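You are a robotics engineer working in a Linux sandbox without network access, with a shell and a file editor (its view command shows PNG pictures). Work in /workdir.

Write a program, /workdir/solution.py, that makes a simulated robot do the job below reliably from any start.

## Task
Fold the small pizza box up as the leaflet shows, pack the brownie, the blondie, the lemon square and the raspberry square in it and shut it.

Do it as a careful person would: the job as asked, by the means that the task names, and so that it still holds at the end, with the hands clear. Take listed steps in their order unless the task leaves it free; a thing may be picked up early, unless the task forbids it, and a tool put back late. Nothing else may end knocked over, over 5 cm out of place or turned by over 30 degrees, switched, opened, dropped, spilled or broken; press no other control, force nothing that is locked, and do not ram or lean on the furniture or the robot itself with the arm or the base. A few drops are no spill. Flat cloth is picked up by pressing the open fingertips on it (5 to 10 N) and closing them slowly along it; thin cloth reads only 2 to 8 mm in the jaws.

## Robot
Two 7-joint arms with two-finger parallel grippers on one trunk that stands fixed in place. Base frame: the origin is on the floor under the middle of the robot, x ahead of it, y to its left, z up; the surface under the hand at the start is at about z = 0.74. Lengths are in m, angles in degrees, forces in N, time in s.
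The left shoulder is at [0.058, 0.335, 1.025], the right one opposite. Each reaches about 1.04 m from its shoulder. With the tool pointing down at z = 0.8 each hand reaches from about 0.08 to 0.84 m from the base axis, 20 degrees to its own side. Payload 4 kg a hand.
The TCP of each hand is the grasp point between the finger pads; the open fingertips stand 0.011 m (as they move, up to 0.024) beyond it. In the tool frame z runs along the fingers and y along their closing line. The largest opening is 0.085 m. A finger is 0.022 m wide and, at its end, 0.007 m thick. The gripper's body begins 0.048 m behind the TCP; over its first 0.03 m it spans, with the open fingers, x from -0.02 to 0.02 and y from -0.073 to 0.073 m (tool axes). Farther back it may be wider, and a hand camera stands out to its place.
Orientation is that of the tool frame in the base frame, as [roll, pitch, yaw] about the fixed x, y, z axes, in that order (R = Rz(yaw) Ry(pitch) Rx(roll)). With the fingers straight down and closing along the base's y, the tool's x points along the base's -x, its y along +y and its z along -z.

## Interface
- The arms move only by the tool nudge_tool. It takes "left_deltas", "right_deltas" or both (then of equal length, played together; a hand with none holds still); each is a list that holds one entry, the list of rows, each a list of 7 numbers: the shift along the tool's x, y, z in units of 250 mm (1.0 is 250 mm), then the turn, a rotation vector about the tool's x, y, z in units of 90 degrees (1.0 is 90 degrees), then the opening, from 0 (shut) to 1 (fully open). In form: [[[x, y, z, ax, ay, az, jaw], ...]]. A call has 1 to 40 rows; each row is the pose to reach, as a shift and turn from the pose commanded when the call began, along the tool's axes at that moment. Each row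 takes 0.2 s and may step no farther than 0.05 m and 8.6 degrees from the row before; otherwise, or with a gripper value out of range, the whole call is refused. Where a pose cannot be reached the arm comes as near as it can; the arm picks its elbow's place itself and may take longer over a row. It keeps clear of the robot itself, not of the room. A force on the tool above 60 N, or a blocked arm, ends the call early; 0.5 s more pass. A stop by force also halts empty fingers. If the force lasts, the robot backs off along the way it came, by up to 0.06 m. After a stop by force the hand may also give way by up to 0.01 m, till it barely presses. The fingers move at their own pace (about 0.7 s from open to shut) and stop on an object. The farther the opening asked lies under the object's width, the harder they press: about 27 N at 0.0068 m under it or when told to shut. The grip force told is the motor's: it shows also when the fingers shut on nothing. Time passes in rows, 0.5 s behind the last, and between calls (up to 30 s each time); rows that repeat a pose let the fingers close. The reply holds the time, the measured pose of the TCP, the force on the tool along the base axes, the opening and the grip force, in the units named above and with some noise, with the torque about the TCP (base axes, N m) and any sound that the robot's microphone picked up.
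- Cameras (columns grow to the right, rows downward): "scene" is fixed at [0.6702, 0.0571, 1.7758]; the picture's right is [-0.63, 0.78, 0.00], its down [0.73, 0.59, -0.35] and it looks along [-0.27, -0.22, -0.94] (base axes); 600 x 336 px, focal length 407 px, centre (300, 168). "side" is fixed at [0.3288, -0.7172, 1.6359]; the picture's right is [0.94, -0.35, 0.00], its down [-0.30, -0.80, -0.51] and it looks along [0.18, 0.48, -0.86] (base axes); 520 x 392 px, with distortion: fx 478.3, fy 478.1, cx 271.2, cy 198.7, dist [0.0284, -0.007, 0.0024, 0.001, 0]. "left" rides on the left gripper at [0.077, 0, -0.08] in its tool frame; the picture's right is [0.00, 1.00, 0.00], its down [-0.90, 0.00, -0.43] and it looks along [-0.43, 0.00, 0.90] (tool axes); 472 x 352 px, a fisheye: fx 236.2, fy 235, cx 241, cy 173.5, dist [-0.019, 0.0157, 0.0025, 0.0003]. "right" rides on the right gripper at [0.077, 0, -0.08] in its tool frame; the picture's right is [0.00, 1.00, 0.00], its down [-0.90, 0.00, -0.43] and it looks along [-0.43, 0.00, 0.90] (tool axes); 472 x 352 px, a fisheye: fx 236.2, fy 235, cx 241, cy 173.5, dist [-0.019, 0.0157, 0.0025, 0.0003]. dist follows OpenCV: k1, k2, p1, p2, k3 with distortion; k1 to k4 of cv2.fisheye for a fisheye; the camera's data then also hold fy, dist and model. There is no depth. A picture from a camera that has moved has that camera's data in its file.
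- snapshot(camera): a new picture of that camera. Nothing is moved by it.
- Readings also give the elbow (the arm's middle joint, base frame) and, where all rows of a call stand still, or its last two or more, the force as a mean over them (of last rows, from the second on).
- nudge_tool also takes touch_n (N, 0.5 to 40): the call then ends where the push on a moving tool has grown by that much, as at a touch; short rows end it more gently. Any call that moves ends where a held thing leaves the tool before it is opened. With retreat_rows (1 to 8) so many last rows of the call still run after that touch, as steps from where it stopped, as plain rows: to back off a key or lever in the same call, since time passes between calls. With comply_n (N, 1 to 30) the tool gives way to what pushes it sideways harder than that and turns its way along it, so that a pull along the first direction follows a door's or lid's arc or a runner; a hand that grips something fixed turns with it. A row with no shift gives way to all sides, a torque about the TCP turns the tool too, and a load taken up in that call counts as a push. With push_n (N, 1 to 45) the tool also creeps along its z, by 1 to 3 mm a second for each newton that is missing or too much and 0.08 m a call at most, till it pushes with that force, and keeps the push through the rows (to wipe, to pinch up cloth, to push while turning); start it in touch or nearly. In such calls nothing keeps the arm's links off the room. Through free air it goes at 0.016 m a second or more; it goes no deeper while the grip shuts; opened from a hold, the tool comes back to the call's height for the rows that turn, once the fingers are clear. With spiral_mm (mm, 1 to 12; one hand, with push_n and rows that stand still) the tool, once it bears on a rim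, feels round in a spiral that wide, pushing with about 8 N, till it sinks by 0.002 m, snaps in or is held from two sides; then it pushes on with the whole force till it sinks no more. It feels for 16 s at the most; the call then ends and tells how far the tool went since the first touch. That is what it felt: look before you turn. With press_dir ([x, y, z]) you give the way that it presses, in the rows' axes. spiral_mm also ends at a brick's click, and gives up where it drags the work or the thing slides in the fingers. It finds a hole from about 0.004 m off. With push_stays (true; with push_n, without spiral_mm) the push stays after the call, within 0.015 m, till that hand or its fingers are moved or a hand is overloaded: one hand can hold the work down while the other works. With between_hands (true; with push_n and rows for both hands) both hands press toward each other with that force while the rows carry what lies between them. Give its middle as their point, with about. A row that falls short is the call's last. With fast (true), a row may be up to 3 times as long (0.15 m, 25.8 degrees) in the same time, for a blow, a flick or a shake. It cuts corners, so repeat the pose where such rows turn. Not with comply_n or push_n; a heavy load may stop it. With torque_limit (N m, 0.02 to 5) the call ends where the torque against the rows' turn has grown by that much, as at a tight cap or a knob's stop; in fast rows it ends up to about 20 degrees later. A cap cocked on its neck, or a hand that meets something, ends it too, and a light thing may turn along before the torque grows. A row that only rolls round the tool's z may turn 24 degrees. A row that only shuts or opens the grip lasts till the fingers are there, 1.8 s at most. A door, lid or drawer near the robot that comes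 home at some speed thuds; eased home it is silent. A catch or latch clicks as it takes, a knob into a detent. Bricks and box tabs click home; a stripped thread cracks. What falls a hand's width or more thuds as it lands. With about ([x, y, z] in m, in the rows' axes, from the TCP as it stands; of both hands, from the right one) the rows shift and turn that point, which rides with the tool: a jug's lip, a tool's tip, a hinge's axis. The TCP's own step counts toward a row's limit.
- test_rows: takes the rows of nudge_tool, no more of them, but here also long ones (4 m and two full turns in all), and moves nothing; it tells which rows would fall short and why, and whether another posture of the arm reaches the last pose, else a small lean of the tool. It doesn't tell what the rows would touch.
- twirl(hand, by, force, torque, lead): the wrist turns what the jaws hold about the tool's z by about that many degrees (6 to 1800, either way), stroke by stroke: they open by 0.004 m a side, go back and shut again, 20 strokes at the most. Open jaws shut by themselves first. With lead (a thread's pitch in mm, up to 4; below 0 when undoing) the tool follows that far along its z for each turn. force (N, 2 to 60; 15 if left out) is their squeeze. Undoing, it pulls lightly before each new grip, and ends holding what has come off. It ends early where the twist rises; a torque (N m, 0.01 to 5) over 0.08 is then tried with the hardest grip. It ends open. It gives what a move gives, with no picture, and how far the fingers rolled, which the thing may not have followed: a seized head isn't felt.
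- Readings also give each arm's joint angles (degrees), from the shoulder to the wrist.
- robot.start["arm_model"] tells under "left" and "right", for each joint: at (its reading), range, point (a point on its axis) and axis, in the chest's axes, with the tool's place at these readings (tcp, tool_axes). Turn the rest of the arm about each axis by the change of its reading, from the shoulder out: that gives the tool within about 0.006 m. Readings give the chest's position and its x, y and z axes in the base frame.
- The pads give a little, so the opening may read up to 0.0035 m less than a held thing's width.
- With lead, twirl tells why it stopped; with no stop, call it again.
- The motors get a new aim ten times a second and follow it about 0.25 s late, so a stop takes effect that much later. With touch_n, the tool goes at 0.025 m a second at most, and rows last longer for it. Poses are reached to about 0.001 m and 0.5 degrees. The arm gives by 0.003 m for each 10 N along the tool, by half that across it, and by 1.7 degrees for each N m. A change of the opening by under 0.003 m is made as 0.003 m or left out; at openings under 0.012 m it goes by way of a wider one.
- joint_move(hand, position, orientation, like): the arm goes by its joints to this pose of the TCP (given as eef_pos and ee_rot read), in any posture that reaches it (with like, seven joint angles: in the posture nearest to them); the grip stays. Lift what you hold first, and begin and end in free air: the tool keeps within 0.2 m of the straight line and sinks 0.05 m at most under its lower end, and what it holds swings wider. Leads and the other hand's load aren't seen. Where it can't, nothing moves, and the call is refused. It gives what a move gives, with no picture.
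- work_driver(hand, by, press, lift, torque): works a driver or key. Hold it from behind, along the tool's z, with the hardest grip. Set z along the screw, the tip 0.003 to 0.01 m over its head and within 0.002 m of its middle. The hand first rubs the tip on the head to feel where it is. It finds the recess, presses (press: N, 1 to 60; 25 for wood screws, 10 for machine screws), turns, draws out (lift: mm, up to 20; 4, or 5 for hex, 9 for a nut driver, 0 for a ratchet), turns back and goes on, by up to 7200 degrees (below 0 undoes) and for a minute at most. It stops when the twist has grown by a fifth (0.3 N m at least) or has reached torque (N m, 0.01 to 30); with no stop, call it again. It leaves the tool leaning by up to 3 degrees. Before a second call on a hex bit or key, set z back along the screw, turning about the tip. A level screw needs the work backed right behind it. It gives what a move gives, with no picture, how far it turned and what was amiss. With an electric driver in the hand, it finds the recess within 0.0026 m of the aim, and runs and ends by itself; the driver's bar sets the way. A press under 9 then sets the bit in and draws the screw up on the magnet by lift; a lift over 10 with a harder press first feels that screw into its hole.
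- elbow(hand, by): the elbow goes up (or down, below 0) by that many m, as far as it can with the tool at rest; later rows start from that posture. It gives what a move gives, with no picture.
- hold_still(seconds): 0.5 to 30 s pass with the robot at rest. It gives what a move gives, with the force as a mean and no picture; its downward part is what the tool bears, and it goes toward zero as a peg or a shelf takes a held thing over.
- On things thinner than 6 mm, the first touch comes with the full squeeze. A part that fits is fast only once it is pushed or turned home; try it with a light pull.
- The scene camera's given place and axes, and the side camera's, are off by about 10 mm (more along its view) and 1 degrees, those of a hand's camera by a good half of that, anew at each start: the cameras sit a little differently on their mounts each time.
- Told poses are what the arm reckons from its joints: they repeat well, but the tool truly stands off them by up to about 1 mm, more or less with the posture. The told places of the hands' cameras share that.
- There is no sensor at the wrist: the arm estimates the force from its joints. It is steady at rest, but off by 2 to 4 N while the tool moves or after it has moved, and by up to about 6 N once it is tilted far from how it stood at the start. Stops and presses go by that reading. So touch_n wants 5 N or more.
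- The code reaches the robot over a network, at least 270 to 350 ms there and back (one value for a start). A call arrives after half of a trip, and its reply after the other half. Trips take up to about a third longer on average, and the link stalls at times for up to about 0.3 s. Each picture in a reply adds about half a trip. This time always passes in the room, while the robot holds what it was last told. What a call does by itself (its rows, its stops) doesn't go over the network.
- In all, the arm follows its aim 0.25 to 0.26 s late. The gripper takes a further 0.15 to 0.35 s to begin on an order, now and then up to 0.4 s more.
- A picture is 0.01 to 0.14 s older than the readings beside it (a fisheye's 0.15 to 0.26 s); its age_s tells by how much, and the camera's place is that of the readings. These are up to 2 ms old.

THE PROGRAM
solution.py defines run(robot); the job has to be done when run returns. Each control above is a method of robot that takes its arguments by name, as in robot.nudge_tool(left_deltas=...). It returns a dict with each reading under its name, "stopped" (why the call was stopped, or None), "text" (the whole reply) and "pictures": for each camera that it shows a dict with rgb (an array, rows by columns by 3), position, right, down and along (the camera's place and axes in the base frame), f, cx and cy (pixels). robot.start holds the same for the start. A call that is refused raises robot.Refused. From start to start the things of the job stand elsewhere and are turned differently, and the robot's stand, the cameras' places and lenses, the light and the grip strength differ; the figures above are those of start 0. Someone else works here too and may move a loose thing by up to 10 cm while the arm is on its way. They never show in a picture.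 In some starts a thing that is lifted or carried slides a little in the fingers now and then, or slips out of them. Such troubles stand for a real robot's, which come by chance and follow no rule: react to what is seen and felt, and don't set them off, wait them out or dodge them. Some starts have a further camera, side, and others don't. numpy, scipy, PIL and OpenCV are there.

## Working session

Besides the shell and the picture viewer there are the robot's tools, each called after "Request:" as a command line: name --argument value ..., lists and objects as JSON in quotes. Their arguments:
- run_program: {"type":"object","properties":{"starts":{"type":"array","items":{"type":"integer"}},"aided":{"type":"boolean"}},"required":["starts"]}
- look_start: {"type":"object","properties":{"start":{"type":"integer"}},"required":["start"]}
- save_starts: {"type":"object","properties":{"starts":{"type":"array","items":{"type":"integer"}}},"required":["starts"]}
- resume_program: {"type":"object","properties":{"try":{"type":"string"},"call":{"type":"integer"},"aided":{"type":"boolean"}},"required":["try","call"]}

Start 0 reads:
time: 0.0
left_eef_pos: [0.4743, 0.2652, 1.0727]
left_ee_rot: [180.0, 0.0, -179.9]
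left_wrist_force: [0.0, 0.0, 0.0]
left_torque: [0.0, 0.0, 0.0]
left_grip_width: 0.0853
left_gripper_force: 0.0
left_joint angles: [-26.5, 22.3, -52.2, 82.7, 17.5, 83.4, 154.3]
left_elbow: [0.1948, 0.406, 1.416]
right_eef_pos: [0.5011, -0.2108, 0.9881]
right_ee_rot: [-180.0, 0.1, -179.9]
right_wrist_force: [0.0, 0.0, 0.0]
right_torque: [0.0, 0.0, 0.0]
right_grip_width: 0.0853
right_gripper_force: 0.0
right_joint angles: [-16.4, 31.3, -50.4, 87.3, 24.8, 72.9, 142.9]
right_elbow: [0.2641, -0.3979, 1.387]
chest position: [0.0001, 0.0, 1.0246]
chest axes: [[1.0, 0.0004, 0.0], [-0.0004, 1.0, 0.0], [0.0, 0.0, 1.0]]
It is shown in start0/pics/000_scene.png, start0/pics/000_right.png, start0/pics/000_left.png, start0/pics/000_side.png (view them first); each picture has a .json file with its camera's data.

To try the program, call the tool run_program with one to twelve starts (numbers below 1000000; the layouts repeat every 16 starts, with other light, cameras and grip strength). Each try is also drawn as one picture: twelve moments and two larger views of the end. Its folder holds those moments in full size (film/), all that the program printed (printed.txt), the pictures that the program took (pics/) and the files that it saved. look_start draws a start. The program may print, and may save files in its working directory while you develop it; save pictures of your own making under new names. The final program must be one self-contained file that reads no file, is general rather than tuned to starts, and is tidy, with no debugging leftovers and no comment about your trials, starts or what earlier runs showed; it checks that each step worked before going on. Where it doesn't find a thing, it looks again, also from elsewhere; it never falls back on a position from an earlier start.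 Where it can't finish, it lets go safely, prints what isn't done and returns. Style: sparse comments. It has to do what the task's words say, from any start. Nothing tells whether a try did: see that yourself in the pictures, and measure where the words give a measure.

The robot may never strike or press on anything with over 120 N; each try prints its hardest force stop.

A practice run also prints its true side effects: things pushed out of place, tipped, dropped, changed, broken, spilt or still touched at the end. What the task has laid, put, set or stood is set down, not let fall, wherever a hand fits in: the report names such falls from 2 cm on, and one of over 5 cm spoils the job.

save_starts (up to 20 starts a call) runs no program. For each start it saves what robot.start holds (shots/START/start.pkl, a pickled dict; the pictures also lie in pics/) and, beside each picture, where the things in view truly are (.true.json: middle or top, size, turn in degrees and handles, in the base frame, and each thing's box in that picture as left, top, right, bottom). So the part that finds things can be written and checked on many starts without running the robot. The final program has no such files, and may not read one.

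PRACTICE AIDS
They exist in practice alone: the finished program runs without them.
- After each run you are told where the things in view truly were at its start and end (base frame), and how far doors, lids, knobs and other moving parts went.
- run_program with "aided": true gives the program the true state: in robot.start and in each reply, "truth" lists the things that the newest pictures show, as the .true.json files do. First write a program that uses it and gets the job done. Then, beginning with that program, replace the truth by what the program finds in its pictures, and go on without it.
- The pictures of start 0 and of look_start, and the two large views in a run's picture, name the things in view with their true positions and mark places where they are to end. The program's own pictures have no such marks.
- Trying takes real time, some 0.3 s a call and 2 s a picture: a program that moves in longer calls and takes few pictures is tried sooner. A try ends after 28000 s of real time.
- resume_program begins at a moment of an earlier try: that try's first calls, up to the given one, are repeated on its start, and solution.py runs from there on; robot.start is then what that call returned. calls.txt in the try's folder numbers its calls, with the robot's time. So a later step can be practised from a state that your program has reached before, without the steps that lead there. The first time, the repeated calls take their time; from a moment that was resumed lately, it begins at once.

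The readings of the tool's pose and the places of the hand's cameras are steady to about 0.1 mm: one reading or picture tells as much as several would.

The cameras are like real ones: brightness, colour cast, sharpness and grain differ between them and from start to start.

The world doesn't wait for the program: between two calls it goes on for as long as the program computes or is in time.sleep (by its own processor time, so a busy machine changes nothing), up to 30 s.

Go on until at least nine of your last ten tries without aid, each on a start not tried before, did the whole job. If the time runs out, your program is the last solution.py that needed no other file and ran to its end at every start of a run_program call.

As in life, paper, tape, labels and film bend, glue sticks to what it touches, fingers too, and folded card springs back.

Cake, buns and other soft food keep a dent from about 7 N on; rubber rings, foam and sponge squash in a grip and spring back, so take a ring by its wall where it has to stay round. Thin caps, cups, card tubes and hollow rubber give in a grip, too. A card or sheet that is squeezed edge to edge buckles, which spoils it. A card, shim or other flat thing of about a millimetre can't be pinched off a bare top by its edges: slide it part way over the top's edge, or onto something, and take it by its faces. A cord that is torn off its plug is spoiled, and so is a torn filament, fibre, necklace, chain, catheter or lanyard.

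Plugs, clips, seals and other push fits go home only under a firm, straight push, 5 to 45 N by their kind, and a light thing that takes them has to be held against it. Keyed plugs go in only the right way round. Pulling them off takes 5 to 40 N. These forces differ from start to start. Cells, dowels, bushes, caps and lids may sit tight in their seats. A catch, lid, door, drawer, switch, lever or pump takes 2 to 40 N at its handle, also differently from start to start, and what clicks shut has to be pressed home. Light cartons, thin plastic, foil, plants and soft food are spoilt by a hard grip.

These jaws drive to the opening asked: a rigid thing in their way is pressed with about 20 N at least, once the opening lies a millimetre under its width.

```bash
cd /workdir; ls -laR . | head -60; cat start0/pics/*.json; nproc; free -g
```

```text
.:
total 16
drwxr-xr-x  4 agent agent 4096 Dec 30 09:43 .
drwxr-xr-x 22 root  root  4096 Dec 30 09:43 ..
drwxr-xr-x  2 agent agent 4096 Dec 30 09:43 pics
drwxr-xr-x  3 agent agent 4096 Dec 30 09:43 start0

./pics:
total 8
drwxr-xr-x 2 agent agent 4096 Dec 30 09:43 .
drwxr-xr-x 4 agent agent 4096 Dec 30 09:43 ..

./start0:
total 12
drwxr-xr-x 3 agent agent 4096 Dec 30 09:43 .
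drwxr-xr-x 4 agent agent 4096 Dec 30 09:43 ..
drwxr-xr-x 2 agent agent 4096 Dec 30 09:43 pics

./start0/pics:
total 1128
drwxr-xr-x 2 agent agent   4096 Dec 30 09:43 .
drwxr-xr-x 3 agent agent   4096 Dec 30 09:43 ..
-rw-r--r-- 1 agent agent    272 Jan  1  1970 000_left.json
-rw-r--r-- 1 agent agent 243828 Jan  1  1970 000_left.png
-rw-r--r-- 1 agent agent    268 Jan  1  1970 000_right.json
-rw-r--r-- 1 agent agent 248640 Jan  1  1970 000_right.png
-rw-r--r-- 1 agent agent    198 Jan  1  1970 000_scene.json
-rw-r--r-- 1 agent agent 320714 Jan  1  1970 000_scene.png
-rw-r--r-- 1 agent agent    273 Jan  1  1970 000_side.json
-rw-r--r-- 1 agent agent 307724 Jan  1  1970 000_side.png
{"position": [0.3968, 0.2645, 1.1524], "right": [-0.0014, 1.0, -0.0013], "down": [0.9028, 0.0018, 0.4301], "along": [0.4301, -0.0005, -0.9028], "f": 236.2, "cx": 241.0, "cy": 173.5, "fy": 235.0, "dist": [-0.019, 0.0157, 0.0025, 0.0003], "model": "fisheye", "age_s": 0.201}{"position": [0.4238, -0.2117, 1.068], "right": [-0.0019, 1.0, -0.0003], "down": [0.9019, 0.0018, 0.432], "along": [0.432, 0.0006, -0.9019], "f": 236.2, "cx": 241.0, "cy": 173.5, "fy": 235.0, "dist": [-0.019, 0.0157, 0.0025, 0.0003], "model": "fisheye", "age_s": 0.22}{"position": [0.6702, 0.0571, 1.7758], "right": [-0.6266, 0.7793, 0.0], "down": [0.7304, 0.5873, -0.3486], "along": [-0.2716, -0.2184, -0.9373], "f": 406.7, "cx": 300.0, "cy": 168.0, "age_s": 0.035}{"position": [0.3288, -0.7172, 1.6359], "right": [0.9363, -0.3512, 0.0], "down": [-0.3019, -0.8048, -0.511], "along": [0.1795, 0.4784, -0.8596], "f": 478.3, "cx": 271.2, "cy": 198.7, "fy": 478.1, "dist": [0.0284, -0.007, 0.0024, 0.001, 0], "model": "radial", "age_s": 0.02}2
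               total        used        free      shared  buff/cache   available
Mem:               3           0           3           0           0           3
Swap:              0           0           0
```

View /workdir/start0/pics/000_scene.png

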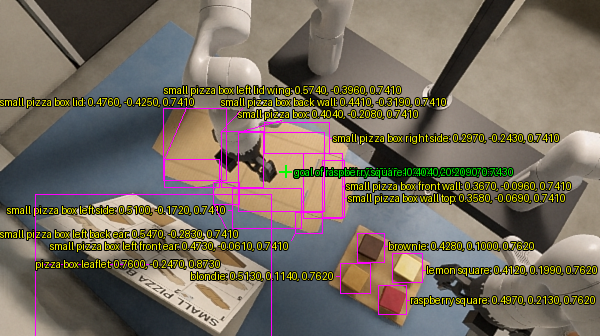

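View /workdir/start0/pics/000_right.png

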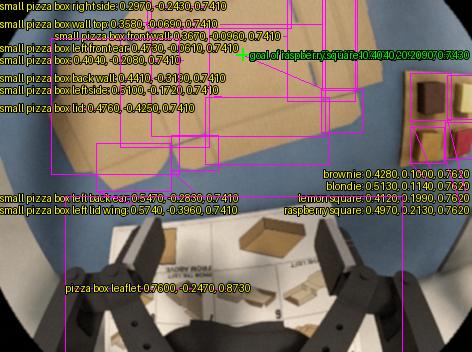

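View /workdir/start0/pics/000_left.png

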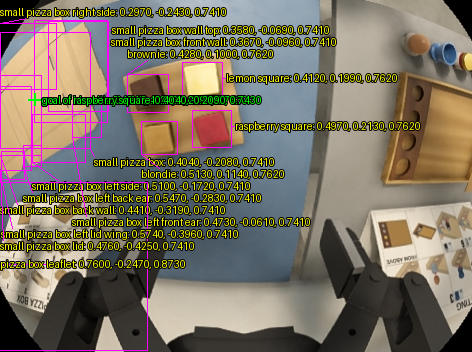

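View /workdir/start0/pics/000_side.png

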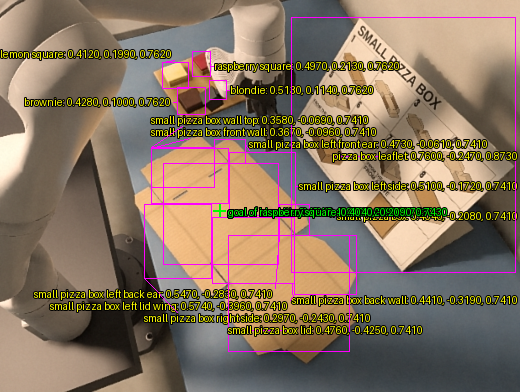

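Request:
save_starts --starts '[0,1,2,3,4,5,6,7,8,9,10,11,12,13,14,15]'

```text
shots/0: start.pkl, pics/000_scene.true.json, pics/000_right.true.json, pics/000_left.true.json, pics/000_side.true.json
shots/1: start.pkl, pics/000_scene.true.json, pics/000_right.true.json, pics/000_left.true.json, pics/000_side.true.json
shots/2: start.pkl, pics/000_scene.true.json, pics/000_right.true.json, pics/000_left.true.json, pics/000_side.true.json
shots/3: start.pkl, pics/000_scene.true.json, pics/000_right.true.json, pics/000_left.true.json, pics/000_side.true.json
shots/4: start.pkl, pics/000_scene.true.json, pics/000_right.true.json, pics/000_left.true.json, pics/000_side.true.json
shots/5: start.pkl, pics/000_scene.true.json, pics/000_right.true.json, pics/000_left.true.json, pics/000_side.true.json
shots/6: start.pkl, pics/000_scene.true.json, pics/000_right.true.json, pics/000_left.true.json, pics/000_side.true.json
shots/7: start.pkl, pics/000_scene.true.json, pics/000_right.true.json, pics/000_left.true.json, pics/000_side.true.json
shots/8: start.pkl, pics/000_scene.true.json, pics/000_right.true.json, pics/000_left.true.json, pics/000_side.true.json
shots/9: start.pkl, pics/000_scene.true.json, pics/000_right.true.json, pics/000_left.true.json, pics/000_side.true.json
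shots/10: start.pkl, pics/000_scene.true.json, pics/000_right.true.json, pics/000_left.true.json, pics/000_side.true.json
shots/11: start.pkl, pics/000_scene.true.json, pics/000_right.true.json, pics/000_left.true.json, pics/000_side.true.json
shots/12: start.pkl, pics/000_scene.true.json, pics/000_right.true.json, pics/000_left.true.json, pics/000_side.true.json
shots/13: start.pkl, pics/000_scene.true.json, pics/000_right.true.json, pics/000_left.true.json, pics/000_side.true.json
shots/14: start.pkl, pics/000_scene.true.json, pics/000_right.true.json, pics/000_left.true.json, pics/000_side.true.json
shots/15: start.pkl, pics/000_scene.true.json, pics/000_right.true.json, pics/000_left.true.json, pics/000_side.true.json
```

```bash
cd /workdir; ls shots/0 shots/0/pics; cat shots/0/pics/000_scene.true.json; echo; python3 -c "
import pickle
d=pickle.load(open('shots/0/start.pkl','rb'))
for k,v in d.items():
    if k=='pictures':
        for c,p in v.items(): print(c,{a:(b if a!='rgb' else b.shape) for a,b in p.items()})
    else: print(k,repr(v))
"; python3 -V; pip list 2>/dev/null
```

```text
shots/0:
pics
start.pkl

shots/0/pics:
000_left.json
000_left.png
000_left.true.json
000_right.json
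000_right.png
000_right.true.json
000_scene.json
000_scene.png
000_scene.true.json
000_side.json
000_side.png
000_side.true.json
{"time_s": 0.0, "things": [{"name": "small pizza box", "centre": [0.404, -0.208, 0.741], "size": [0.173, 0.183, 0.003], "yaw": -162.0, "tilt": 0, "foot_top_z": [0.74, 0.743], "box": [238, 132, 324, 211]}, {"name": "brownie", "centre": [0.428, 0.1, 0.762], "size": [0.052, 0.052, 0.024], "yaw": 12.0, "tilt": 0, "foot_top_z": [0.75, 0.774], "box": [357, 233, 384, 262]}, {"name": "small pizza box inside", "top": [0.404, -0.209, 0.743], "size": [0.146, 0.146], "yaw": -162.0}, {"name": "blondie", "centre": [0.513, 0.114, 0.762], "size": [0.052, 0.052, 0.024], "yaw": 5.0, "tilt": 0, "foot_top_z": [0.75, 0.774], "box": [340, 263, 370, 293]}, {"name": "lemon square", "centre": [0.412, 0.199, 0.762], "size": [0.052, 0.052, 0.024], "yaw": 7.0, "tilt": 0, "foot_top_z": [0.75, 0.774], "box": [392, 253, 422, 282]}, {"name": "raspberry square", "centre": [0.497, 0.213, 0.762], "size": [0.052, 0.052, 0.024], "yaw": 14.0, "tilt": 0, "foot_top_z": [0.75, 0.774], "box": [378, 285, 406, 314]}, {"name": "small pizza box left side", "centre": [0.51, -0.172, 0.741], "moves": "turns", "axis": [0.32, -0.95, 0.0], "pivot": [0.486, -0.18, 0.741], "now": 0.0, "shut_open": [90.0, 0.0], "box": [232, 188, 301, 228]}, {"name": "small pizza box left back ear", "centre": [0.547, -0.283, 0.741], "handles": [[0.544, -0.307, 0.741]], "moves": "turns", "axis": [-0.95, -0.32, 0.0], "pivot": [0.539, -0.256, 0.741], "now": 0.0, "shut_open": [90.0, 0.0], "box": [213, 182, 239, 204]}, {"name": "small pizza box back wall", "centre": [0.441, -0.319, 0.741], "moves": "turns", "axis": [-0.95, -0.32, 0.0], "pivot": [0.433, -0.294, 0.741], "now": -0.0, "shut_open": [90.0, 0.0], "box": [221, 131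, 263, 187]}, {"name": "small pizza box left front ear", "centre": [0.473, -0.061, 0.741], "handles": [[0.456, -0.042, 0.741]], "moves": "turns", "axis": [0.95, 0.32, 0.0], "pivot": [0.483, -0.088, 0.741], "now": -0.0, "shut_open": [90.0, 0.0], "box": [295, 212, 322, 233]}, {"name": "small pizza box front wall", "centre": [0.367, -0.096, 0.741], "moves": "turns", "axis": [0.95, 0.32, 0.0], "pivot": [0.375, -0.121, 0.741], "now": -0.0, "shut_open": [90.0, 0.0], "box": [303, 153, 342, 218]}, {"name": "pizza box leaflet", "centre": [0.76, -0.247, 0.873], "size": [0.42, 0.193, 0.265], "yaw": -80.0, "tilt": 0, "foot_top_z": [0.74, 1.005], "box": [35, 194, 271, 336]}, {"name": "small pizza box left lid wing", "centre": [0.574, -0.396, 0.741], "handles": [[0.592, -0.403, 0.741]], "moves": "turns", "axis": [0.32, -0.95, 0.0], "pivot": [0.554, -0.399, 0.741], "now": 0.0, "shut_open": [90.0, 0.0], "box": [164, 159, 219, 187]}, {"name": "small pizza box wall top", "centre": [0.358, -0.069, 0.741], "moves": "turns", "axis": [0.95, 0.32, 0.0], "pivot": [0.359, -0.072, 0.741], "now": -0.0, "shut_open": [90.0, 0.0], "box": [322, 160, 344, 217]}, {"name": "small pizza box right side", "centre": [0.297, -0.243, 0.741], "moves": "turns", "axis": [-0.32, 0.95, 0.0], "pivot": [0.322, -0.235, 0.741], "now": 0.0, "shut_open": [90.0, 0.0], "box": [264, 122, 329, 153]}, {"name": "small pizza box lid", "centre": [0.476, -0.425, 0.741], "moves": "turns", "axis": [-0.95, -0.32, 0.0], "pivot": [0.449, -0.343, 0.741], "now": 0.0, "shut_open": [90.0, 0.0], "box": [163, 108, 226, 180]}]}
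stopped None
text 'time: 0.0\nleft_eef_pos: [0.4743, 0.2652, 1.0727]\nleft_ee_rot: [180.0, 0.0, -179.9]\nleft_wrist_force: [0.0, 0.0, 0.0]\nleft_torque: [0.0, 0.0, 0.0]\nleft_grip_width: 0.0853\nleft_gripper_force: 0.0\nleft_joint angles: [-26.5, 22.3, -52.2, 82.7, 17.5, 83.4, 154.3]\nleft_elbow: [0.1948, 0.406, 1.416]\nright_eef_pos: [0.5011, -0.2108, 0.9881]\nright_ee_rot: [-180.0, 0.1, -179.9]\nright_wrist_force: [0.0, 0.0, 0.0]\nright_torque: [0.0, 0.0, 0.0]\nright_grip_width: 0.0853\nright_gripper_force: 0.0\nright_joint angles: [-16.4, 31.3, -50.4, 87.3, 24.8, 72.9, 142.9]\nright_elbow: [0.2641, -0.3979, 1.387]\nchest position: [0.0001, 0.0, 1.0246]\nchest axes: [[1.0, 0.0004, 0.0], [-0.0004, 1.0, 0.0], [0.0, 0.0, 1.0]]'
time 0.0
left_eef_pos [0.4743, 0.2652, 1.0727]
left_ee_rot [180.0, 0.0, -179.9]
left_wrist_force [0.0, 0.0, 0.0]
left_torque [0.0, 0.0, 0.0]
left_grip_width 0.0853
left_gripper_force 0.0
left_joint angles [-26.5, 22.3, -52.2, 82.7, 17.5, 83.4, 154.3]
left_elbow [0.1948, 0.406, 1.416]
right_eef_pos [0.5011, -0.2108, 0.9881]
right_ee_rot [-180.0, 0.1, -179.9]
right_wrist_force [0.0, 0.0, 0.0]
right_torque [0.0, 0.0, 0.0]
right_grip_width 0.0853
right_gripper_force 0.0
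right_joint angles [-16.4, 31.3, -50.4, 87.3, 24.8, 72.9, 142.9]
right_elbow [0.2641, -0.3979, 1.387]
chest position [0.0001, 0.0, 1.0246]
chest axes [[1.0, 0.0004, 0.0], [-0.0004, 1.0, 0.0], [0.0, 0.0, 1.0]]
scene {'position': array([0.6702, 0.0571, 1.7758]), 'right': array([-0.6266,  0.7793,  0.    ]), 'down': array([ 0.7304,  0.5873, -0.3486]), 'along': array([-0.2716, -0.2184, -0.9373]), 'f': 406.7, 'cx': 300.0, 'cy': 168.0, 'age_s': 0.035, 'rgb': (336, 600, 3)}
right {'position': array([ 0.4238, -0.2117,  1.068 ]), 'right': array([-1.9e-03,  1.0e+00, -3.0e-04]), 'down': array([0.9019, 0.0018, 0.432 ]), 'along': array([ 4.320e-01,  6.000e-04, -9.019e-01]), 'f': 236.2, 'cx': 241.0, 'cy': 173.5, 'fy': 235.0, 'dist': array([-0.019 ,  0.0157,  0.0025,  0.0003]), 'model': 'fisheye', 'age_s': 0.22, 'rgb': (352, 472, 3)}
left {'position': array([0.3968, 0.2645, 1.1524]), 'right': array([-0.0014,  1.    , -0.0013]), 'down': array([0.9028, 0.0018, 0.4301]), 'along': array([ 4.301e-01, -5.000e-04, -9.028e-01]), 'f': 236.2, 'cx': 241.0, 'cy': 173.5, 'fy': 235.0, 'dist': array([-0.019 ,  0.0157,  0.0025,  0.0003]), 'model': 'fisheye', 'age_s': 0.201, 'rgb': (352, 472, 3)}
side {'position': array([ 0.3288, -0.7172,  1.6359]), 'right': array([ 0.9363, -0.3512,  0.    ]), 'down': array([-0.3019, -0.8048, -0.511 ]), 'along': array([ 0.1795,  0.4784, -0.8596]), 'f': 478.3, 'cx': 271.2, 'cy': 198.7, 'fy': 478.1, 'dist': array([ 0.0284, -0.007 ,  0.0024,  0.001 ,  0.    ]), 'model': 'radial', 'age_s': 0.02, 'rgb': (392, 520, 3)}
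arm_model {'left': {'at': [-26.46, 22.31, -52.2, 82.74, 17.55, 83.44, 154.35], 'range': [[-175.0, 175.0], [-126.0, 126.0], [-175.0, 175.0], [2.0, 145.0], [-175.0, 175.0], [-117.0, 117.0], [-175.0, 175.0]], 'point': [[0.06, 0.33, -0.1284], [0.0576, 0.3348, 0.0], [0.1263, 0.3761, 0.1946], [0.1953, 0.4061, 0.3912], [0.3796, 0.311, 0.3694], [0.4744, 0.2653, 0.3573], [0.4744, 0.2651, 0.1898]], 'axis': [[0.0, 0.0, -1.0], [-0.4456, 0.8952, 0.0], [0.3399, 0.1692, 0.9251], [0.3812, 0.8745, -0.3], [0.8958, -0.4296, -0.1138], [0.4324, 0.9017, -0.0005], [0.0002, -0.0006, -1.0]], 'slides': [False, False, False, False, False, False, False], 'tcp': [0.4744, 0.265, 0.0478], 'tool_axes': [[-1.0, -0.0006, -0.0002], [-0.0006, 1.0, -0.0006], [0.0002, -0.0006, -1.0]]}, 'right': {'at': [-16.4, 31.34, -50.39, 87.34, 24.85, 72.92, 142.88], 'range': [[-175.0, 175.0], [-126.0, 126.0], [-175.0, 175.0], [2.0, 145.0], [-175.0, 175.0], [-117.0, 117.0], [-175.0, 175.0]], 'point': [[0.06, -0.33, -0.1284], [0.0585, -0.3352, 0.0], [0.1617, -0.3722, 0.1797], [0.2638, -0.398, 0.3619], [0.4197, -0.2724, 0.3037], [0.5004, -0.2111, 0.2728], [0.5007, -0.2109, 0.1053]], 'axis': [[0.0, 0.0, 1.0], [0.2823, 0.9593, 0.0], [-0.499, 0.1468, -0.8541], [-0.4513, 0.7973, 0.4007], [-0.7622, -0.578, 0.2916], [-0.6045, 0.7966, -0.0013], [-0.0026, -0.0003, 1.0]], 'slides': [False, False, False, False, False, False, False], 'tcp': [0.5011, -0.2108, -0.0367], 'tool_axes': [[-1.0, -0.0014, -0.0026], [-0.0014, 1.0, 0.0003], [0.0026, 0.0003, -1.0]]}}
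Python 3.13.15
```

```bash
cd /workdir; python3 -c "
import numpy, scipy, cv2, PIL
print(numpy.__version__, scipy.__version__, cv2.__version__, PIL.__version__)
try:
    import matplotlib; print('mpl')
except Exception as e: print(e)
try:
    import mujoco; print('mujoco')
except Exception as e: print(e)
"
python3 -c "
import cv2, numpy as np
ims=[]
for s in range(16):
    im=cv2.imread(f'shots/{s}/pics/000_scene.png'); print(s,im.shape)
    im=cv2.resize(im,(500,280))
    cv2.putText(im,str(s),(5,25),0,1,(0,0,255),2)
    ims.append(im)
cv2.imwrite('pics/all_scene.png',np.vstack([np.hstack(ims[i*4:i*4+4]) for i in range(4)]))
im=cv2.imread('shots/0/pics/000_side.png'); cv2.imwrite('pics/side0.png',cv2.resize(im,None,fx=3,fy=3,interpolation=cv2.INTER_CUBIC))
"
```

```text
2.3.5 1.16.1 4.12.0 12.3.0
No module named 'matplotlib'
mujoco
0 (336, 600, 3)
1 (336, 600, 3)
2 (336, 600, 3)
3 (336, 600, 3)
4 (336, 600, 3)
5 (336, 600, 3)
6 (336, 600, 3)
7 (336, 600, 3)
8 (336, 600, 3)
9 (336, 600, 3)
10 (336, 600, 3)
11 (336, 600, 3)
12 (336, 600, 3)
13 (336, 600, 3)
14 (336, 600, 3)
15 (336, 600, 3)
```

View /workdir/pics/all_scene.png

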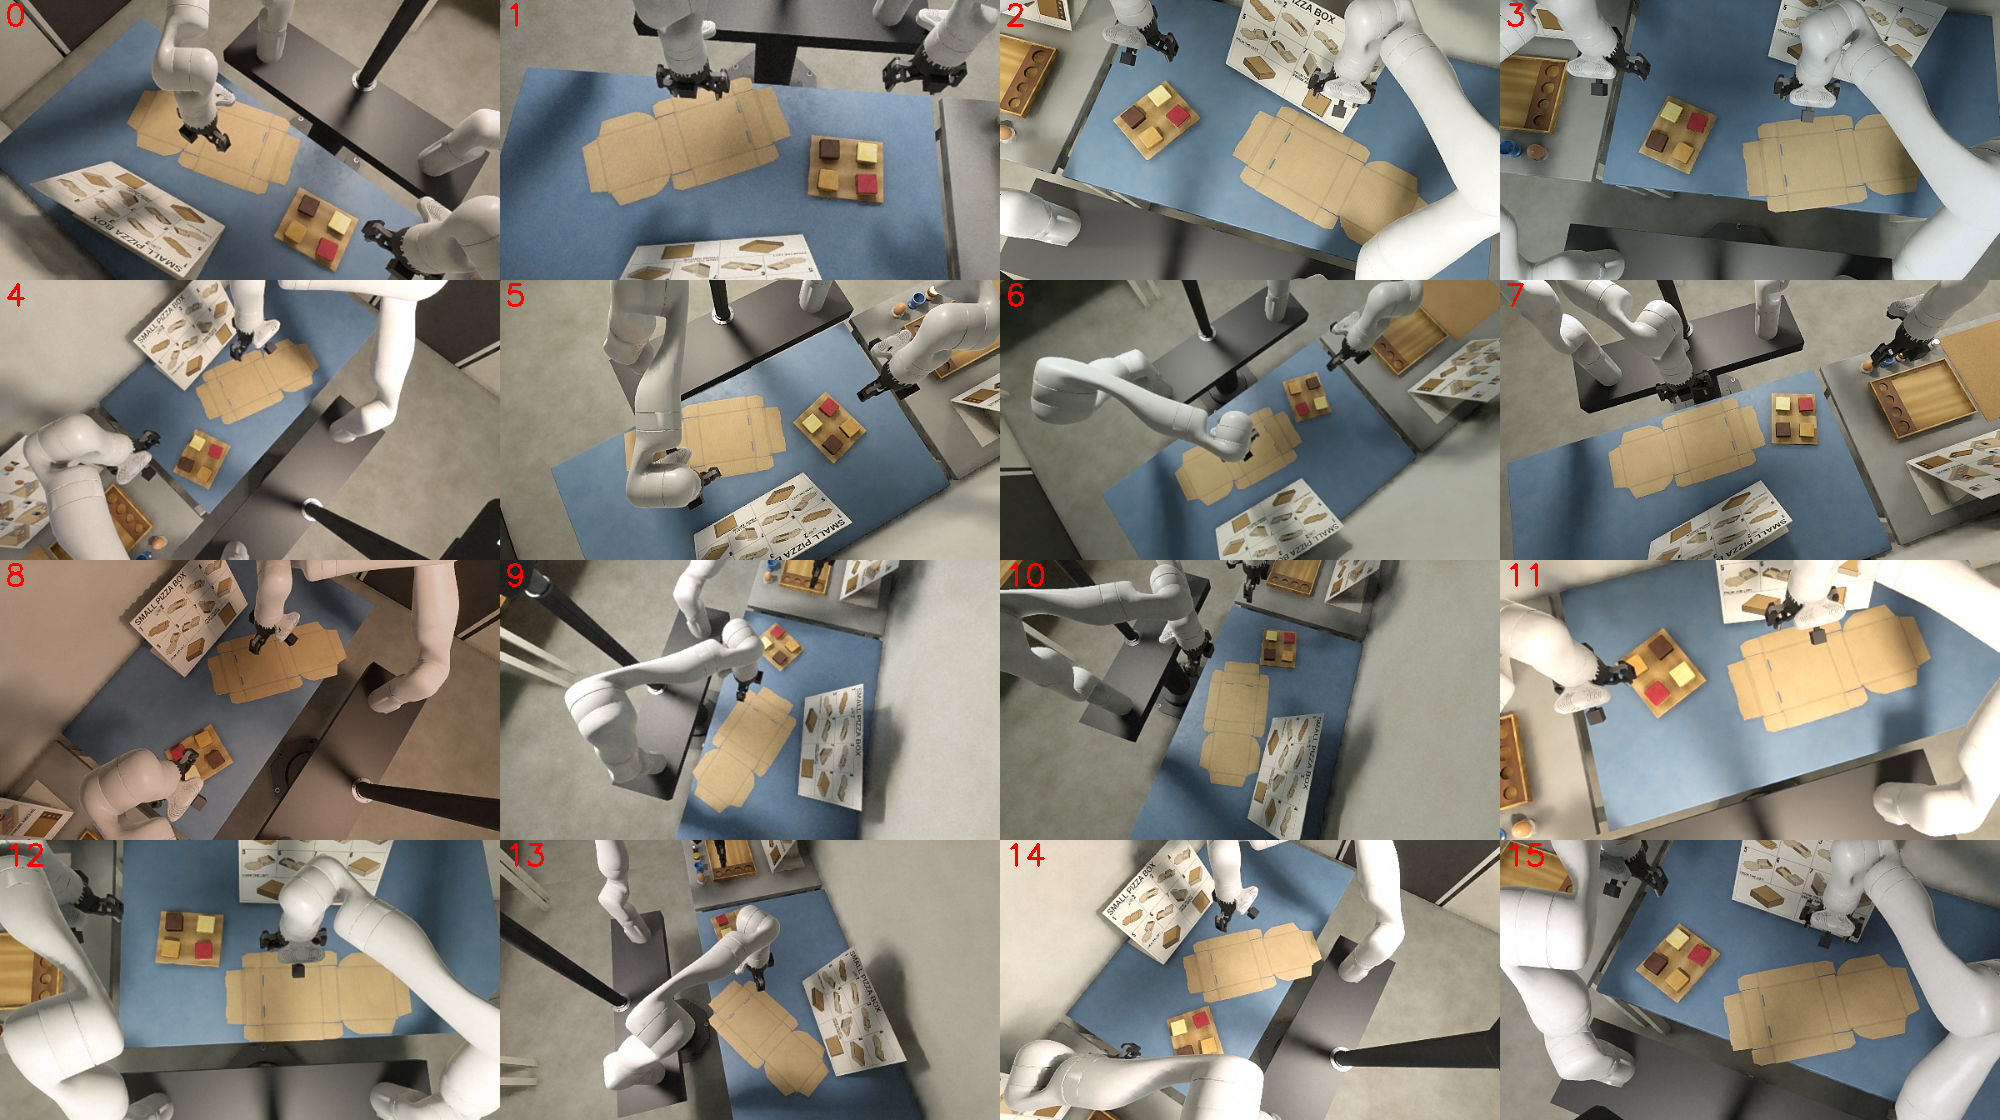

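View /workdir/pics/side0.png

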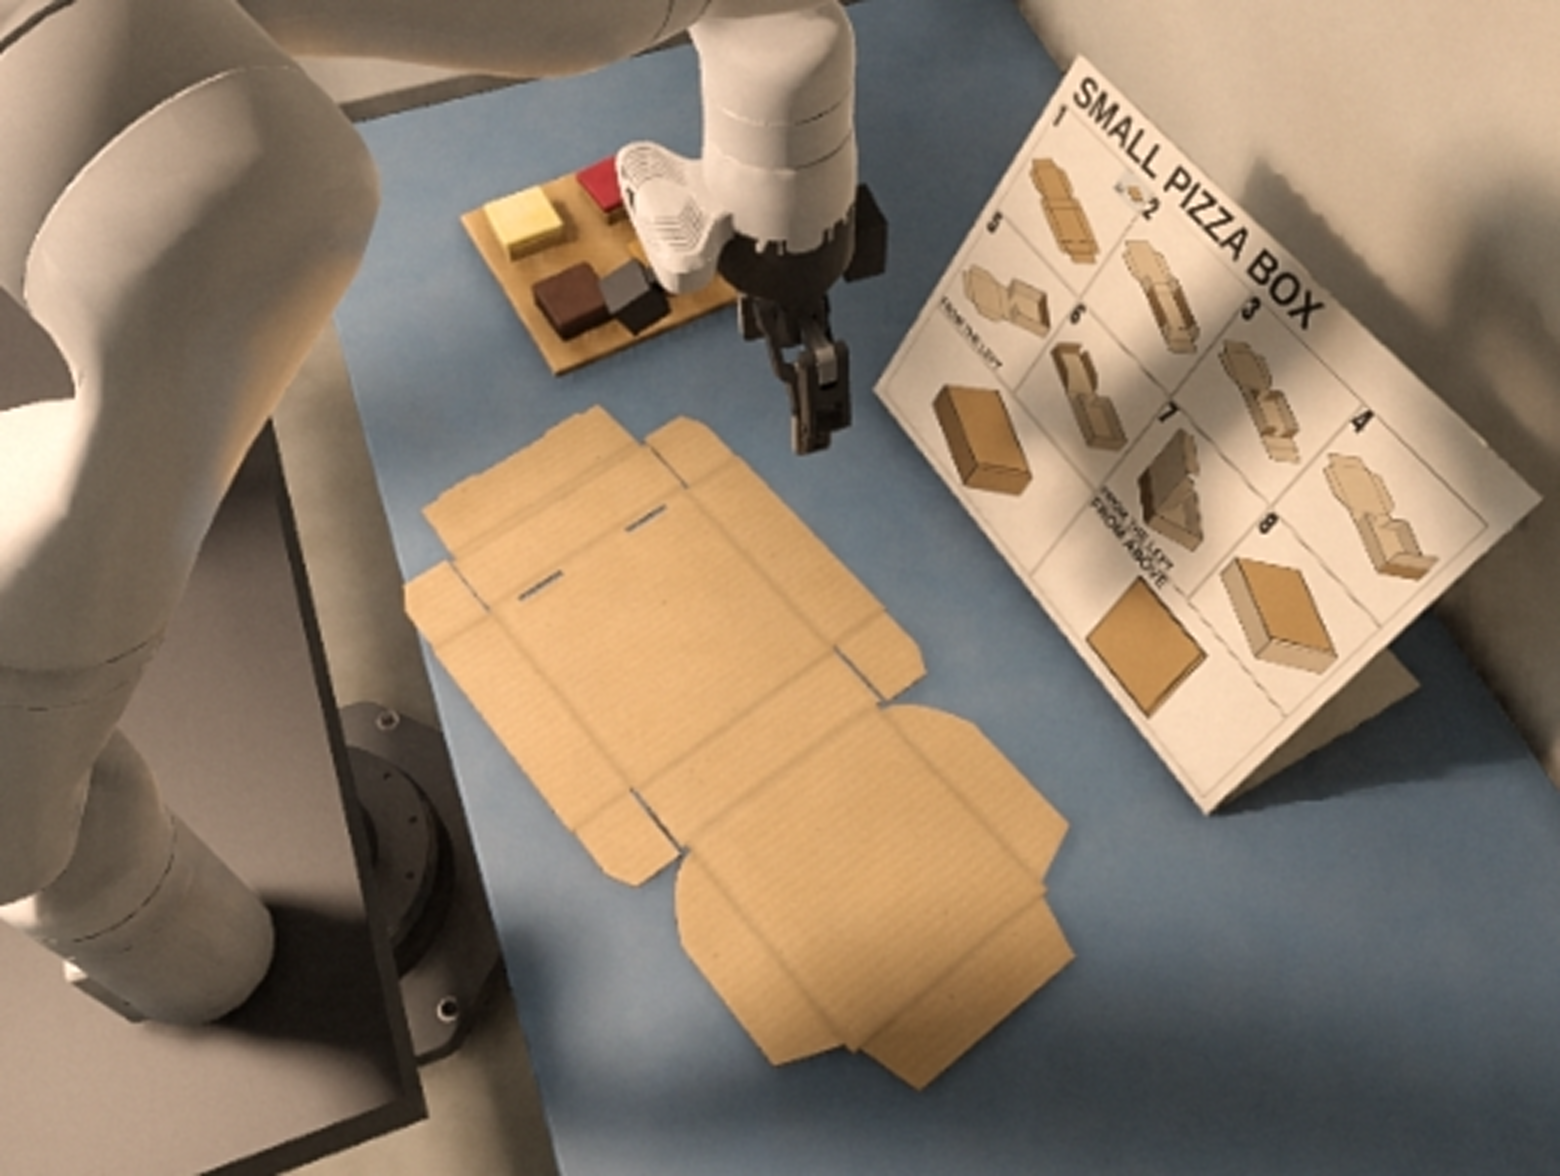

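```bash
cd /workdir; cat > tab.py <<'E'
import json,glob,pickle,numpy as np
allparts={}
for s in range(16):
    th={}
    for f in glob.glob(f'shots/{s}/pics/*.true.json'):
        for t in json.load(open(f))['things']: th[t['name']]=t
    d=pickle.load(open(f'shots/{s}/start.pkl','rb'))
    b=th['small pizza box']; l=th.get('pizza box leaflet')
    print(s,'box',b['centre'],b['yaw'],b['size'],'leaf',l and l['centre'],l and l['yaw'],list(d['pictures']))
    print('    ',[(n[:4],th[n]['centre'],th[n]['yaw'],th[n]['size'][0]) for n in ['brownie','blondie','lemon square','raspberry square']])
    print('    L',d['left_eef_pos'],d['left_ee_rot'],'R',d['right_eef_pos'],d['right_ee_rot'],[n for n in th if 'pizza' not in n and n not in ['brownie','blondie','lemon square','raspberry square']])
    a=np.radians(b['yaw']);R=np.array([[np.cos(a),-np.sin(a),0],[np.sin(a),np.cos(a),0],[0,0,1]]);c=np.array(b['centre'])
    for n,t in th.items():
        if 'pivot' in t:
            allparts.setdefault(n,[]).append(np.r_[R.T@(np.array(t['centre'])-c),R.T@(np.array(t['pivot'])-c),R.T@t['axis'],t['shut_open'], R.T@(np.array(t['handles'][0])-c) if 'handles' in t else [0,0,0]])
np.set_printoptions(suppress=True,precision=4,linewidth=200)
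for n,v in allparts.items(): print(n,len(v),np.mean(v,0))
E
python3 tab.py; python3 -c "import mujoco; print(mujoco.__version__)"
```

```text
0 box [0.404, -0.208, 0.741] -162.0 [0.173, 0.183, 0.003] leaf [0.76, -0.247, 0.873] -80.0 ['scene', 'right', 'left', 'side']
     [('brow', [0.428, 0.1, 0.762], 12.0, 0.052), ('blon', [0.513, 0.114, 0.762], 5.0, 0.052), ('lemo', [0.412, 0.199, 0.762], 7.0, 0.052), ('rasp', [0.497, 0.213, 0.762], 14.0, 0.052)]
    L [0.4743, 0.2652, 1.0727] [180.0, 0.0, -179.9] R [0.5011, -0.2108, 0.9881] [-180.0, 0.1, -179.9] []
1 box [0.498, -0.172, 0.741] -157.0 [0.173, 0.183, 0.003] leaf None None ['scene', 'right', 'left', 'side']
     [('brow', [0.535, 0.147, 0.762], 1.0, 0.052), ('blon', [0.621, 0.144, 0.762], -6.0, 0.052), ('lemo', [0.538, 0.247, 0.762], -4.0, 0.052), ('rasp', [0.624, 0.244, 0.762], 3.0, 0.052)]
    L [0.4749, 0.2642, 1.0292] [-180.0, 0.0, -180.0] R [0.5094, -0.1897, 0.998] [180.0, 0.0, 180.0] ['cooling board']
2 box [0.411, -0.265, 0.741] 166.0 [0.173, 0.183, 0.003] leaf [0.69, -0.175, 0.873] -108.0 ['scene', 'right', 'left', 'side']
     [('brow', [0.405, 0.258, 0.762], -119.0, 0.052), ('blon', [0.36, 0.186, 0.762], -126.0, 0.052), ('lemo', [0.49, 0.205, 0.762], -124.0, 0.052), ('rasp', [0.445, 0.132, 0.762], -117.0, 0.052)]
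    L [0.5111, 0.1857, 0.9825] [-180.0, 0.1, 180.0] R [0.5155, -0.2791, 0.9804] [-179.8, 0.1, -179.5] ['cooling board']
3 box [0.418, -0.218, 0.741] -167.0 [0.173, 0.183, 0.003] leaf [0.796, -0.282, 0.873] -103.0 ['scene', 'right', 'left', 'side']
     [('brow', [0.426, 0.249, 0.762], -105.0, 0.052), ('blon', [0.4, 0.167, 0.762], -112.0, 0.052), ('lemo', [0.521, 0.219, 0.762], -110.0, 0.052), ('rasp', [0.495, 0.137, 0.762], -103.0, 0.052)]
    L [0.5231, 0.2832, 1.0185] [-179.9, 0.1, 180.0] R [0.5224, -0.1487, 0.9857] [-179.9, 0.0, 180.0] ['cooling board']
4 box [0.513, -0.196, 0.741] 158.0 [0.173, 0.183, 0.003] leaf None None ['scene', 'right', 'left', 'side']
     [('brow', [0.443, 0.219, 0.762], -160.0, 0.052), ('blon', [0.361, 0.194, 0.762], -167.0, 0.052), ('lemo', [0.473, 0.124, 0.762], -165.0, 0.052), ('rasp', [0.391, 0.098, 0.762], -158.0, 0.052)]
    L [0.4897, 0.2356, 1.0594] [-180.0, 0.0, -180.0] R [0.4952, -0.2247, 1.0603] [179.9, 0.0, -180.0] ['cooling board']
5 box [0.379, -0.205, 0.741] 161.0 [0.173, 0.183, 0.003] leaf [0.713, -0.238, 0.873] -89.0 ['scene', 'right', 'left', 'side']
     [('brow', [0.579, 0.106, 0.762], 108.0, 0.052), ('blon', [0.556, 0.188, 0.762], 101.0, 0.052), ('lemo', [0.482, 0.079, 0.762], 103.0, 0.052), ('rasp', [0.46, 0.162, 0.762], 110.0, 0.052)]
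    L [0.5074, 0.1961, 1.0507] [-180.0, 0.0, -179.9] R [0.4992, -0.3351, 0.9832] [-180.0, 0.1, 180.0] ['cooling board']
6 box [0.524, -0.15, 0.741] 171.0 [0.173, 0.183, 0.003] leaf None None ['scene', 'right', 'left', 'side']
     [('brow', [0.453, 0.239, 0.762], -107.0, 0.052), ('blon', [0.423, 0.159, 0.762], -114.0, 0.052), ('lemo', [0.547, 0.205, 0.762], -112.0, 0.052), ('rasp', [0.517, 0.124, 0.762], -105.0, 0.052)]
    L [0.4787, 0.2572, 1.0204] [-180.0, -0.1, 180.0] R [0.5064, -0.1986, 0.99] [179.9, 0.1, 180.0] ['cooling board']
7 box [0.441, -0.032, 0.741] 179.0 [0.173, 0.183, 0.003] leaf None None ['scene', 'right', 'left', 'side']
     [('brow', [0.495, 0.243, 0.762], 73.0, 0.052), ('blon', [0.524, 0.324, 0.762], 66.0, 0.052), ('lemo', [0.401, 0.276, 0.762], 68.0, 0.052), ('rasp', [0.429, 0.357, 0.762], 75.0, 0.052)]
    L [0.4759, 0.5321, 1.0793] [-179.9, 0.0, 179.9] R [0.3753, -0.0256, 1.0216] [180.0, 0.2, 180.0] ['boiled egg']
8 box [0.535, -0.174, 0.741] 141.0 [0.173, 0.183, 0.003] leaf None None ['scene', 'right', 'left', 'side']
     [('brow', [0.445, 0.229, 0.762], -19.0, 0.052), ('blon', [0.524, 0.196, 0.762], -26.0, 0.052), ('lemo', [0.483, 0.322, 0.762], -24.0, 0.052), ('rasp', [0.562, 0.289, 0.762], -17.0, 0.052)]
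    L [0.4533, 0.3001, 1.0799] [180.0, 0.0, -179.9] R [0.5167, -0.1669, 0.9893] [-180.0, 0.0, -179.9] []
9 box [0.439, -0.09, 0.741] 161.0 [0.173, 0.183, 0.003] leaf None None ['scene', 'right', 'left', 'side']
     [('brow', [0.466, 0.275, 0.762], 62.0, 0.052), ('blon', [0.511, 0.348, 0.762], 55.0, 0.052), ('lemo', [0.381, 0.327, 0.762], 57.0, 0.052), ('rasp', [0.426, 0.4, 0.762], 64.0, 0.052)]
    L [0.5205, 0.543, 1.0023] [-180.0, 0.0, -180.0] R [0.3752, 0.0258, 1.0191] [-180.0, 0.0, -180.0] ['cooling board', 'boiled egg']
10 box [0.549, -0.142, 0.741] -167.0 [0.173, 0.183, 0.003] leaf None None ['scene', 'right', 'left', 'side']
     [('brow', [0.616, 0.126, 0.762], 15.0, 0.052), ('blon', [0.7, 0.144, 0.762], 8.0, 0.052), ('lemo', [0.594, 0.223, 0.762], 10.0, 0.052), ('rasp', [0.678, 0.242, 0.762], 17.0, 0.052)]
    L [0.4973, 0.2185, 1.0355] [-180.0, -0.1, -180.0] R [0.4396, -0.1349, 1.0687] [180.0, 0.0, -180.0] ['cooling board']
11 box [0.456, -0.215, 0.741] -179.0 [0.173, 0.183, 0.003] leaf [0.717, -0.262, 0.873] -99.0 ['scene', 'right', 'left', 'side']
     [('brow', [0.629, 0.15, 0.762], 116.0, 0.052), ('blon', [0.595, 0.229, 0.762], 109.0, 0.052), ('lemo', [0.537, 0.11, 0.762], 111.0, 0.052), ('rasp', [0.503, 0.19, 0.762], 118.0, 0.052)]
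    L [0.4835, 0.2482, 0.9993] [179.9, 0.0, -179.9] R [0.5122, -0.1808, 1.0114] [-180.0, 0.1, 180.0] ['cooling board']
12 box [0.375, -0.078, 0.741] 179.0 [0.173, 0.183, 0.003] leaf None None ['scene', 'right', 'left', 'side']
     [('brow', [0.616, 0.274, 0.762], 176.0, 0.052), ('blon', [0.531, 0.284, 0.762], 169.0, 0.052), ('lemo', [0.605, 0.175, 0.762], 171.0, 0.052), ('rasp', [0.519, 0.185, 0.762], 178.0, 0.052)]
    L [0.5352, 0.3908, 1.0362] [-180.0, 0.0, -179.9] R [0.4565, -0.0522, 0.9928] [-180.0, 0.1, 180.0] ['cooling board']
13 box [0.499, -0.22, 0.741] -147.0 [0.173, 0.183, 0.003] leaf None None ['scene', 'right', 'left', 'side']
     [('brow', [0.573, 0.24, 0.762], 101.0, 0.052), ('blon', [0.562, 0.325, 0.762], 94.0, 0.052), ('lemo', [0.474, 0.226, 0.762], 96.0, 0.052), ('rasp', [0.463, 0.311, 0.762], 103.0, 0.052)]
    L [0.5094, 0.4005, 1.0627] [180.0, 0.0, 180.0] R [0.5297, -0.1216, 1.0144] [179.9, 0.1, -179.9] ['cooling board']
14 box [0.483, -0.115, 0.741] 135.0 [0.173, 0.183, 0.003] leaf None None ['scene', 'right', 'left', 'side']
     [('brow', [0.442, 0.277, 0.762], -127.0, 0.052), ('blon', [0.387, 0.211, 0.762], -134.0, 0.052), ('lemo', [0.519, 0.213, 0.762], -132.0, 0.052), ('rasp', [0.464, 0.147, 0.762], -125.0, 0.052)]
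    L [0.5034, 0.3746, 1.0059] [179.9, 0.1, -179.9] R [0.5134, -0.1788, 0.9806] [179.9, 0.1, -180.0] ['cooling board']
15 box [0.385, -0.078, 0.741] -149.0 [0.173, 0.183, 0.003] leaf [0.757, 0.016, 0.873] -91.0 ['scene', 'right', 'left', 'side']
     [('brow', [0.371, 0.358, 0.762], -105.0, 0.052), ('blon', [0.345, 0.276, 0.762], -112.0, 0.052), ('lemo', [0.466, 0.327, 0.762], -110.0, 0.052), ('rasp', [0.44, 0.245, 0.762], -103.0, 0.052)]
    L [0.4629, 0.3686, 1.038] [-179.9, 0.0, 179.9] R [0.5378, -0.082, 0.9744] [180.0, 0.2, -180.0] ['cooling board']
small pizza box left side 16 [-0.1122 -0.0001  0.     -0.0863 -0.0001  0.     -0.0029  0.9997  0.     90.      0.      0.      0.      0.    ]
small pizza box left back ear 13 [-0.1119  0.1167  0.     -0.1128  0.0881  0.      0.9999  0.0028  0.     90.      0.     -0.102   0.1384  0.    ]
small pizza box back wall 15 [-0.      0.1175  0.     -0.0001  0.0917  0.      0.9996  0.0026  0.     90.      0.      0.      0.      0.    ]
small pizza box left front ear 15 [-0.1117 -0.1176  0.     -0.1126 -0.0882  0.     -0.9996 -0.0026  0.     90.      0.     -0.1015 -0.1403  0.    ]
small pizza box front wall 16 [ 0.0003 -0.1173  0.      0.0003 -0.0915  0.     -0.9997 -0.0029  0.     90.      0.      0.      0.      0.    ]
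small pizza box left lid wing 3 [-0.1023  0.2322  0.     -0.0824  0.2288  0.     -0.0042  0.9983  0.     90.      0.     -0.1176  0.244   0.    ]
small pizza box wall top 14 [ 0.0003 -0.1462  0.      0.0002 -0.1425  0.     -1.0002 -0.0032  0.     90.      0.      0.      0.      0.    ]
small pizza box right side 14 [ 0.1123  0.0004  0.      0.0866  0.0002  0.      0.0032 -1.0002  0.     90.      0.      0.      0.      0.    ]
small pizza box lid 4 [-0.0007  0.2291  0.     -0.0003  0.1424  0.      0.9991  0.0049  0.     90.      0.      0.      0.      0.    ]
small pizza box right back ear 10 [ 0.1118  0.1171  0.      0.1124  0.0886  0.      0.9995  0.0024  0.     90.      0.      0.1076  0.1391  0.    ]
small pizza box right front ear 9 [ 0.1122 -0.1172  0.      0.1131 -0.0877  0.     -1.0003 -0.0037  0.     90.      0.      0.1081 -0.1398  0.    ]
small pizza box inner wall 10 [ 0.0004 -0.1745  0.      0.0004 -0.1494  0.     -0.9996 -0.0031  0.     90.      0.      0.0006 -0.1917  0.    ]
3.10.0
```

```bash
cd /workdir; cat > solution.py <<'E'
import numpy as np, pickle
from scipy.spatial.transform import Rotation as Ro, Slerp

class Bot:
    def __init__(s, robot):
        s.r = robot; s.last = robot.start; s.cmd = {}; s.jaw = {}
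        for h in ('left','right'):
            s.sync(h); s.jaw[h] = 1.0
    def meas(s,h):
        return np.array(s.last[h+'_eef_pos']), Ro.from_euler('xyz', s.last[h+'_ee_rot'], degrees=True).as_matrix()
    def sync(s,h): s.cmd[h] = s.meas(h)
    def go(s,h,p,R,jaw=None,**kw):
        p0,R0 = s.cmd[h]; p=np.array(p,float)
        rv = Ro.from_matrix(R0.T@R).as_rotvec()
        n = max(1,int(np.ceil(max(np.linalg.norm(p-p0)/0.04, np.degrees(np.linalg.norm(rv))/8))))
        if jaw is not None: s.jaw[h]=jaw
        rows=[list(R0.T@(p-p0)*i/n/0.25)+list(np.degrees(rv)*i/n/90)+[s.jaw[h]] for i in range(1,n+1)]
        s.last = s.r.nudge_tool(**{h+'_deltas':[rows]},**kw)
        s.cmd[h]=(p,R)
        if s.last['stopped']: s.sync(h)
        return s.last

def frame(z,x):
    z=np.array(z,float);z/=np.linalg.norm(z);x=np.array(x,float);x-=z*(x@z);x/=np.linalg.norm(x)
    return np.c_[x,np.cross(z,x),z]

def run(robot):
    b=Bot(robot); pics=[]
    def snap(c):
        r=robot.snapshot(camera=c); pics.append(r['pictures'][c]); return r
    a=np.radians(10); f=np.array([np.cos(a),np.sin(a),0]); l=np.array([-np.sin(a),np.cos(a),0]); Z=np.array([0,0,1.])
    c=np.array([0.76,-0.247,0.873])-f*0.048
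    n=-f*np.cos(np.radians(20))+Z*np.sin(np.radians(20)); up=f*np.sin(np.radians(20))+Z*np.cos(np.radians(20))
    R=frame(f-Z*1.2,-Z)
    first=True
    for v,u in [(0.04,0.15),(0.04,0.05),(0.04,-0.05),(0.04,-0.15),(-0.04,-0.15),(-0.04,-0.05),(-0.04,0.05),(-0.04,0.15)]:
        cam=c+l*u+up*v+n*0.155
        r=b.go('right',cam-R@[0.077,0,-0.08],R)
        if first: print(r['text']); print(list(r['pictures']))
        robot.hold_still(seconds=0.5)
        r=snap('right')
        if first: print(r['text'])
        first=False
    b.go('right',[0.48,-0.2,1.0],frame(-Z,[-1,0,0]))
    a=np.radians(-162); B=np.array([[np.cos(a),-np.sin(a),0],[np.sin(a),np.cos(a),0],[0,0,1]]); c=np.array([0.404,-0.208,0.741])
    R=frame(-Z-f*0.3,B[:,0])
    for x,y in [(0.06,-0.15),(-0.06,-0.15),(-0.06,0.1),(0.06,0.1),(0.06,0.28),(-0.06,0.28),(0,0.08)]:
        cam=c+B@[x+0.03,y,0.17 if x else 0.3]
        b.go('right',cam-R@[0.077,0,-0.08],R)
        robot.hold_still(seconds=0.5)
        snap('right')
    pickle.dump(pics,open('pics.pkl','wb'))
E
```

```text
(no output)
```

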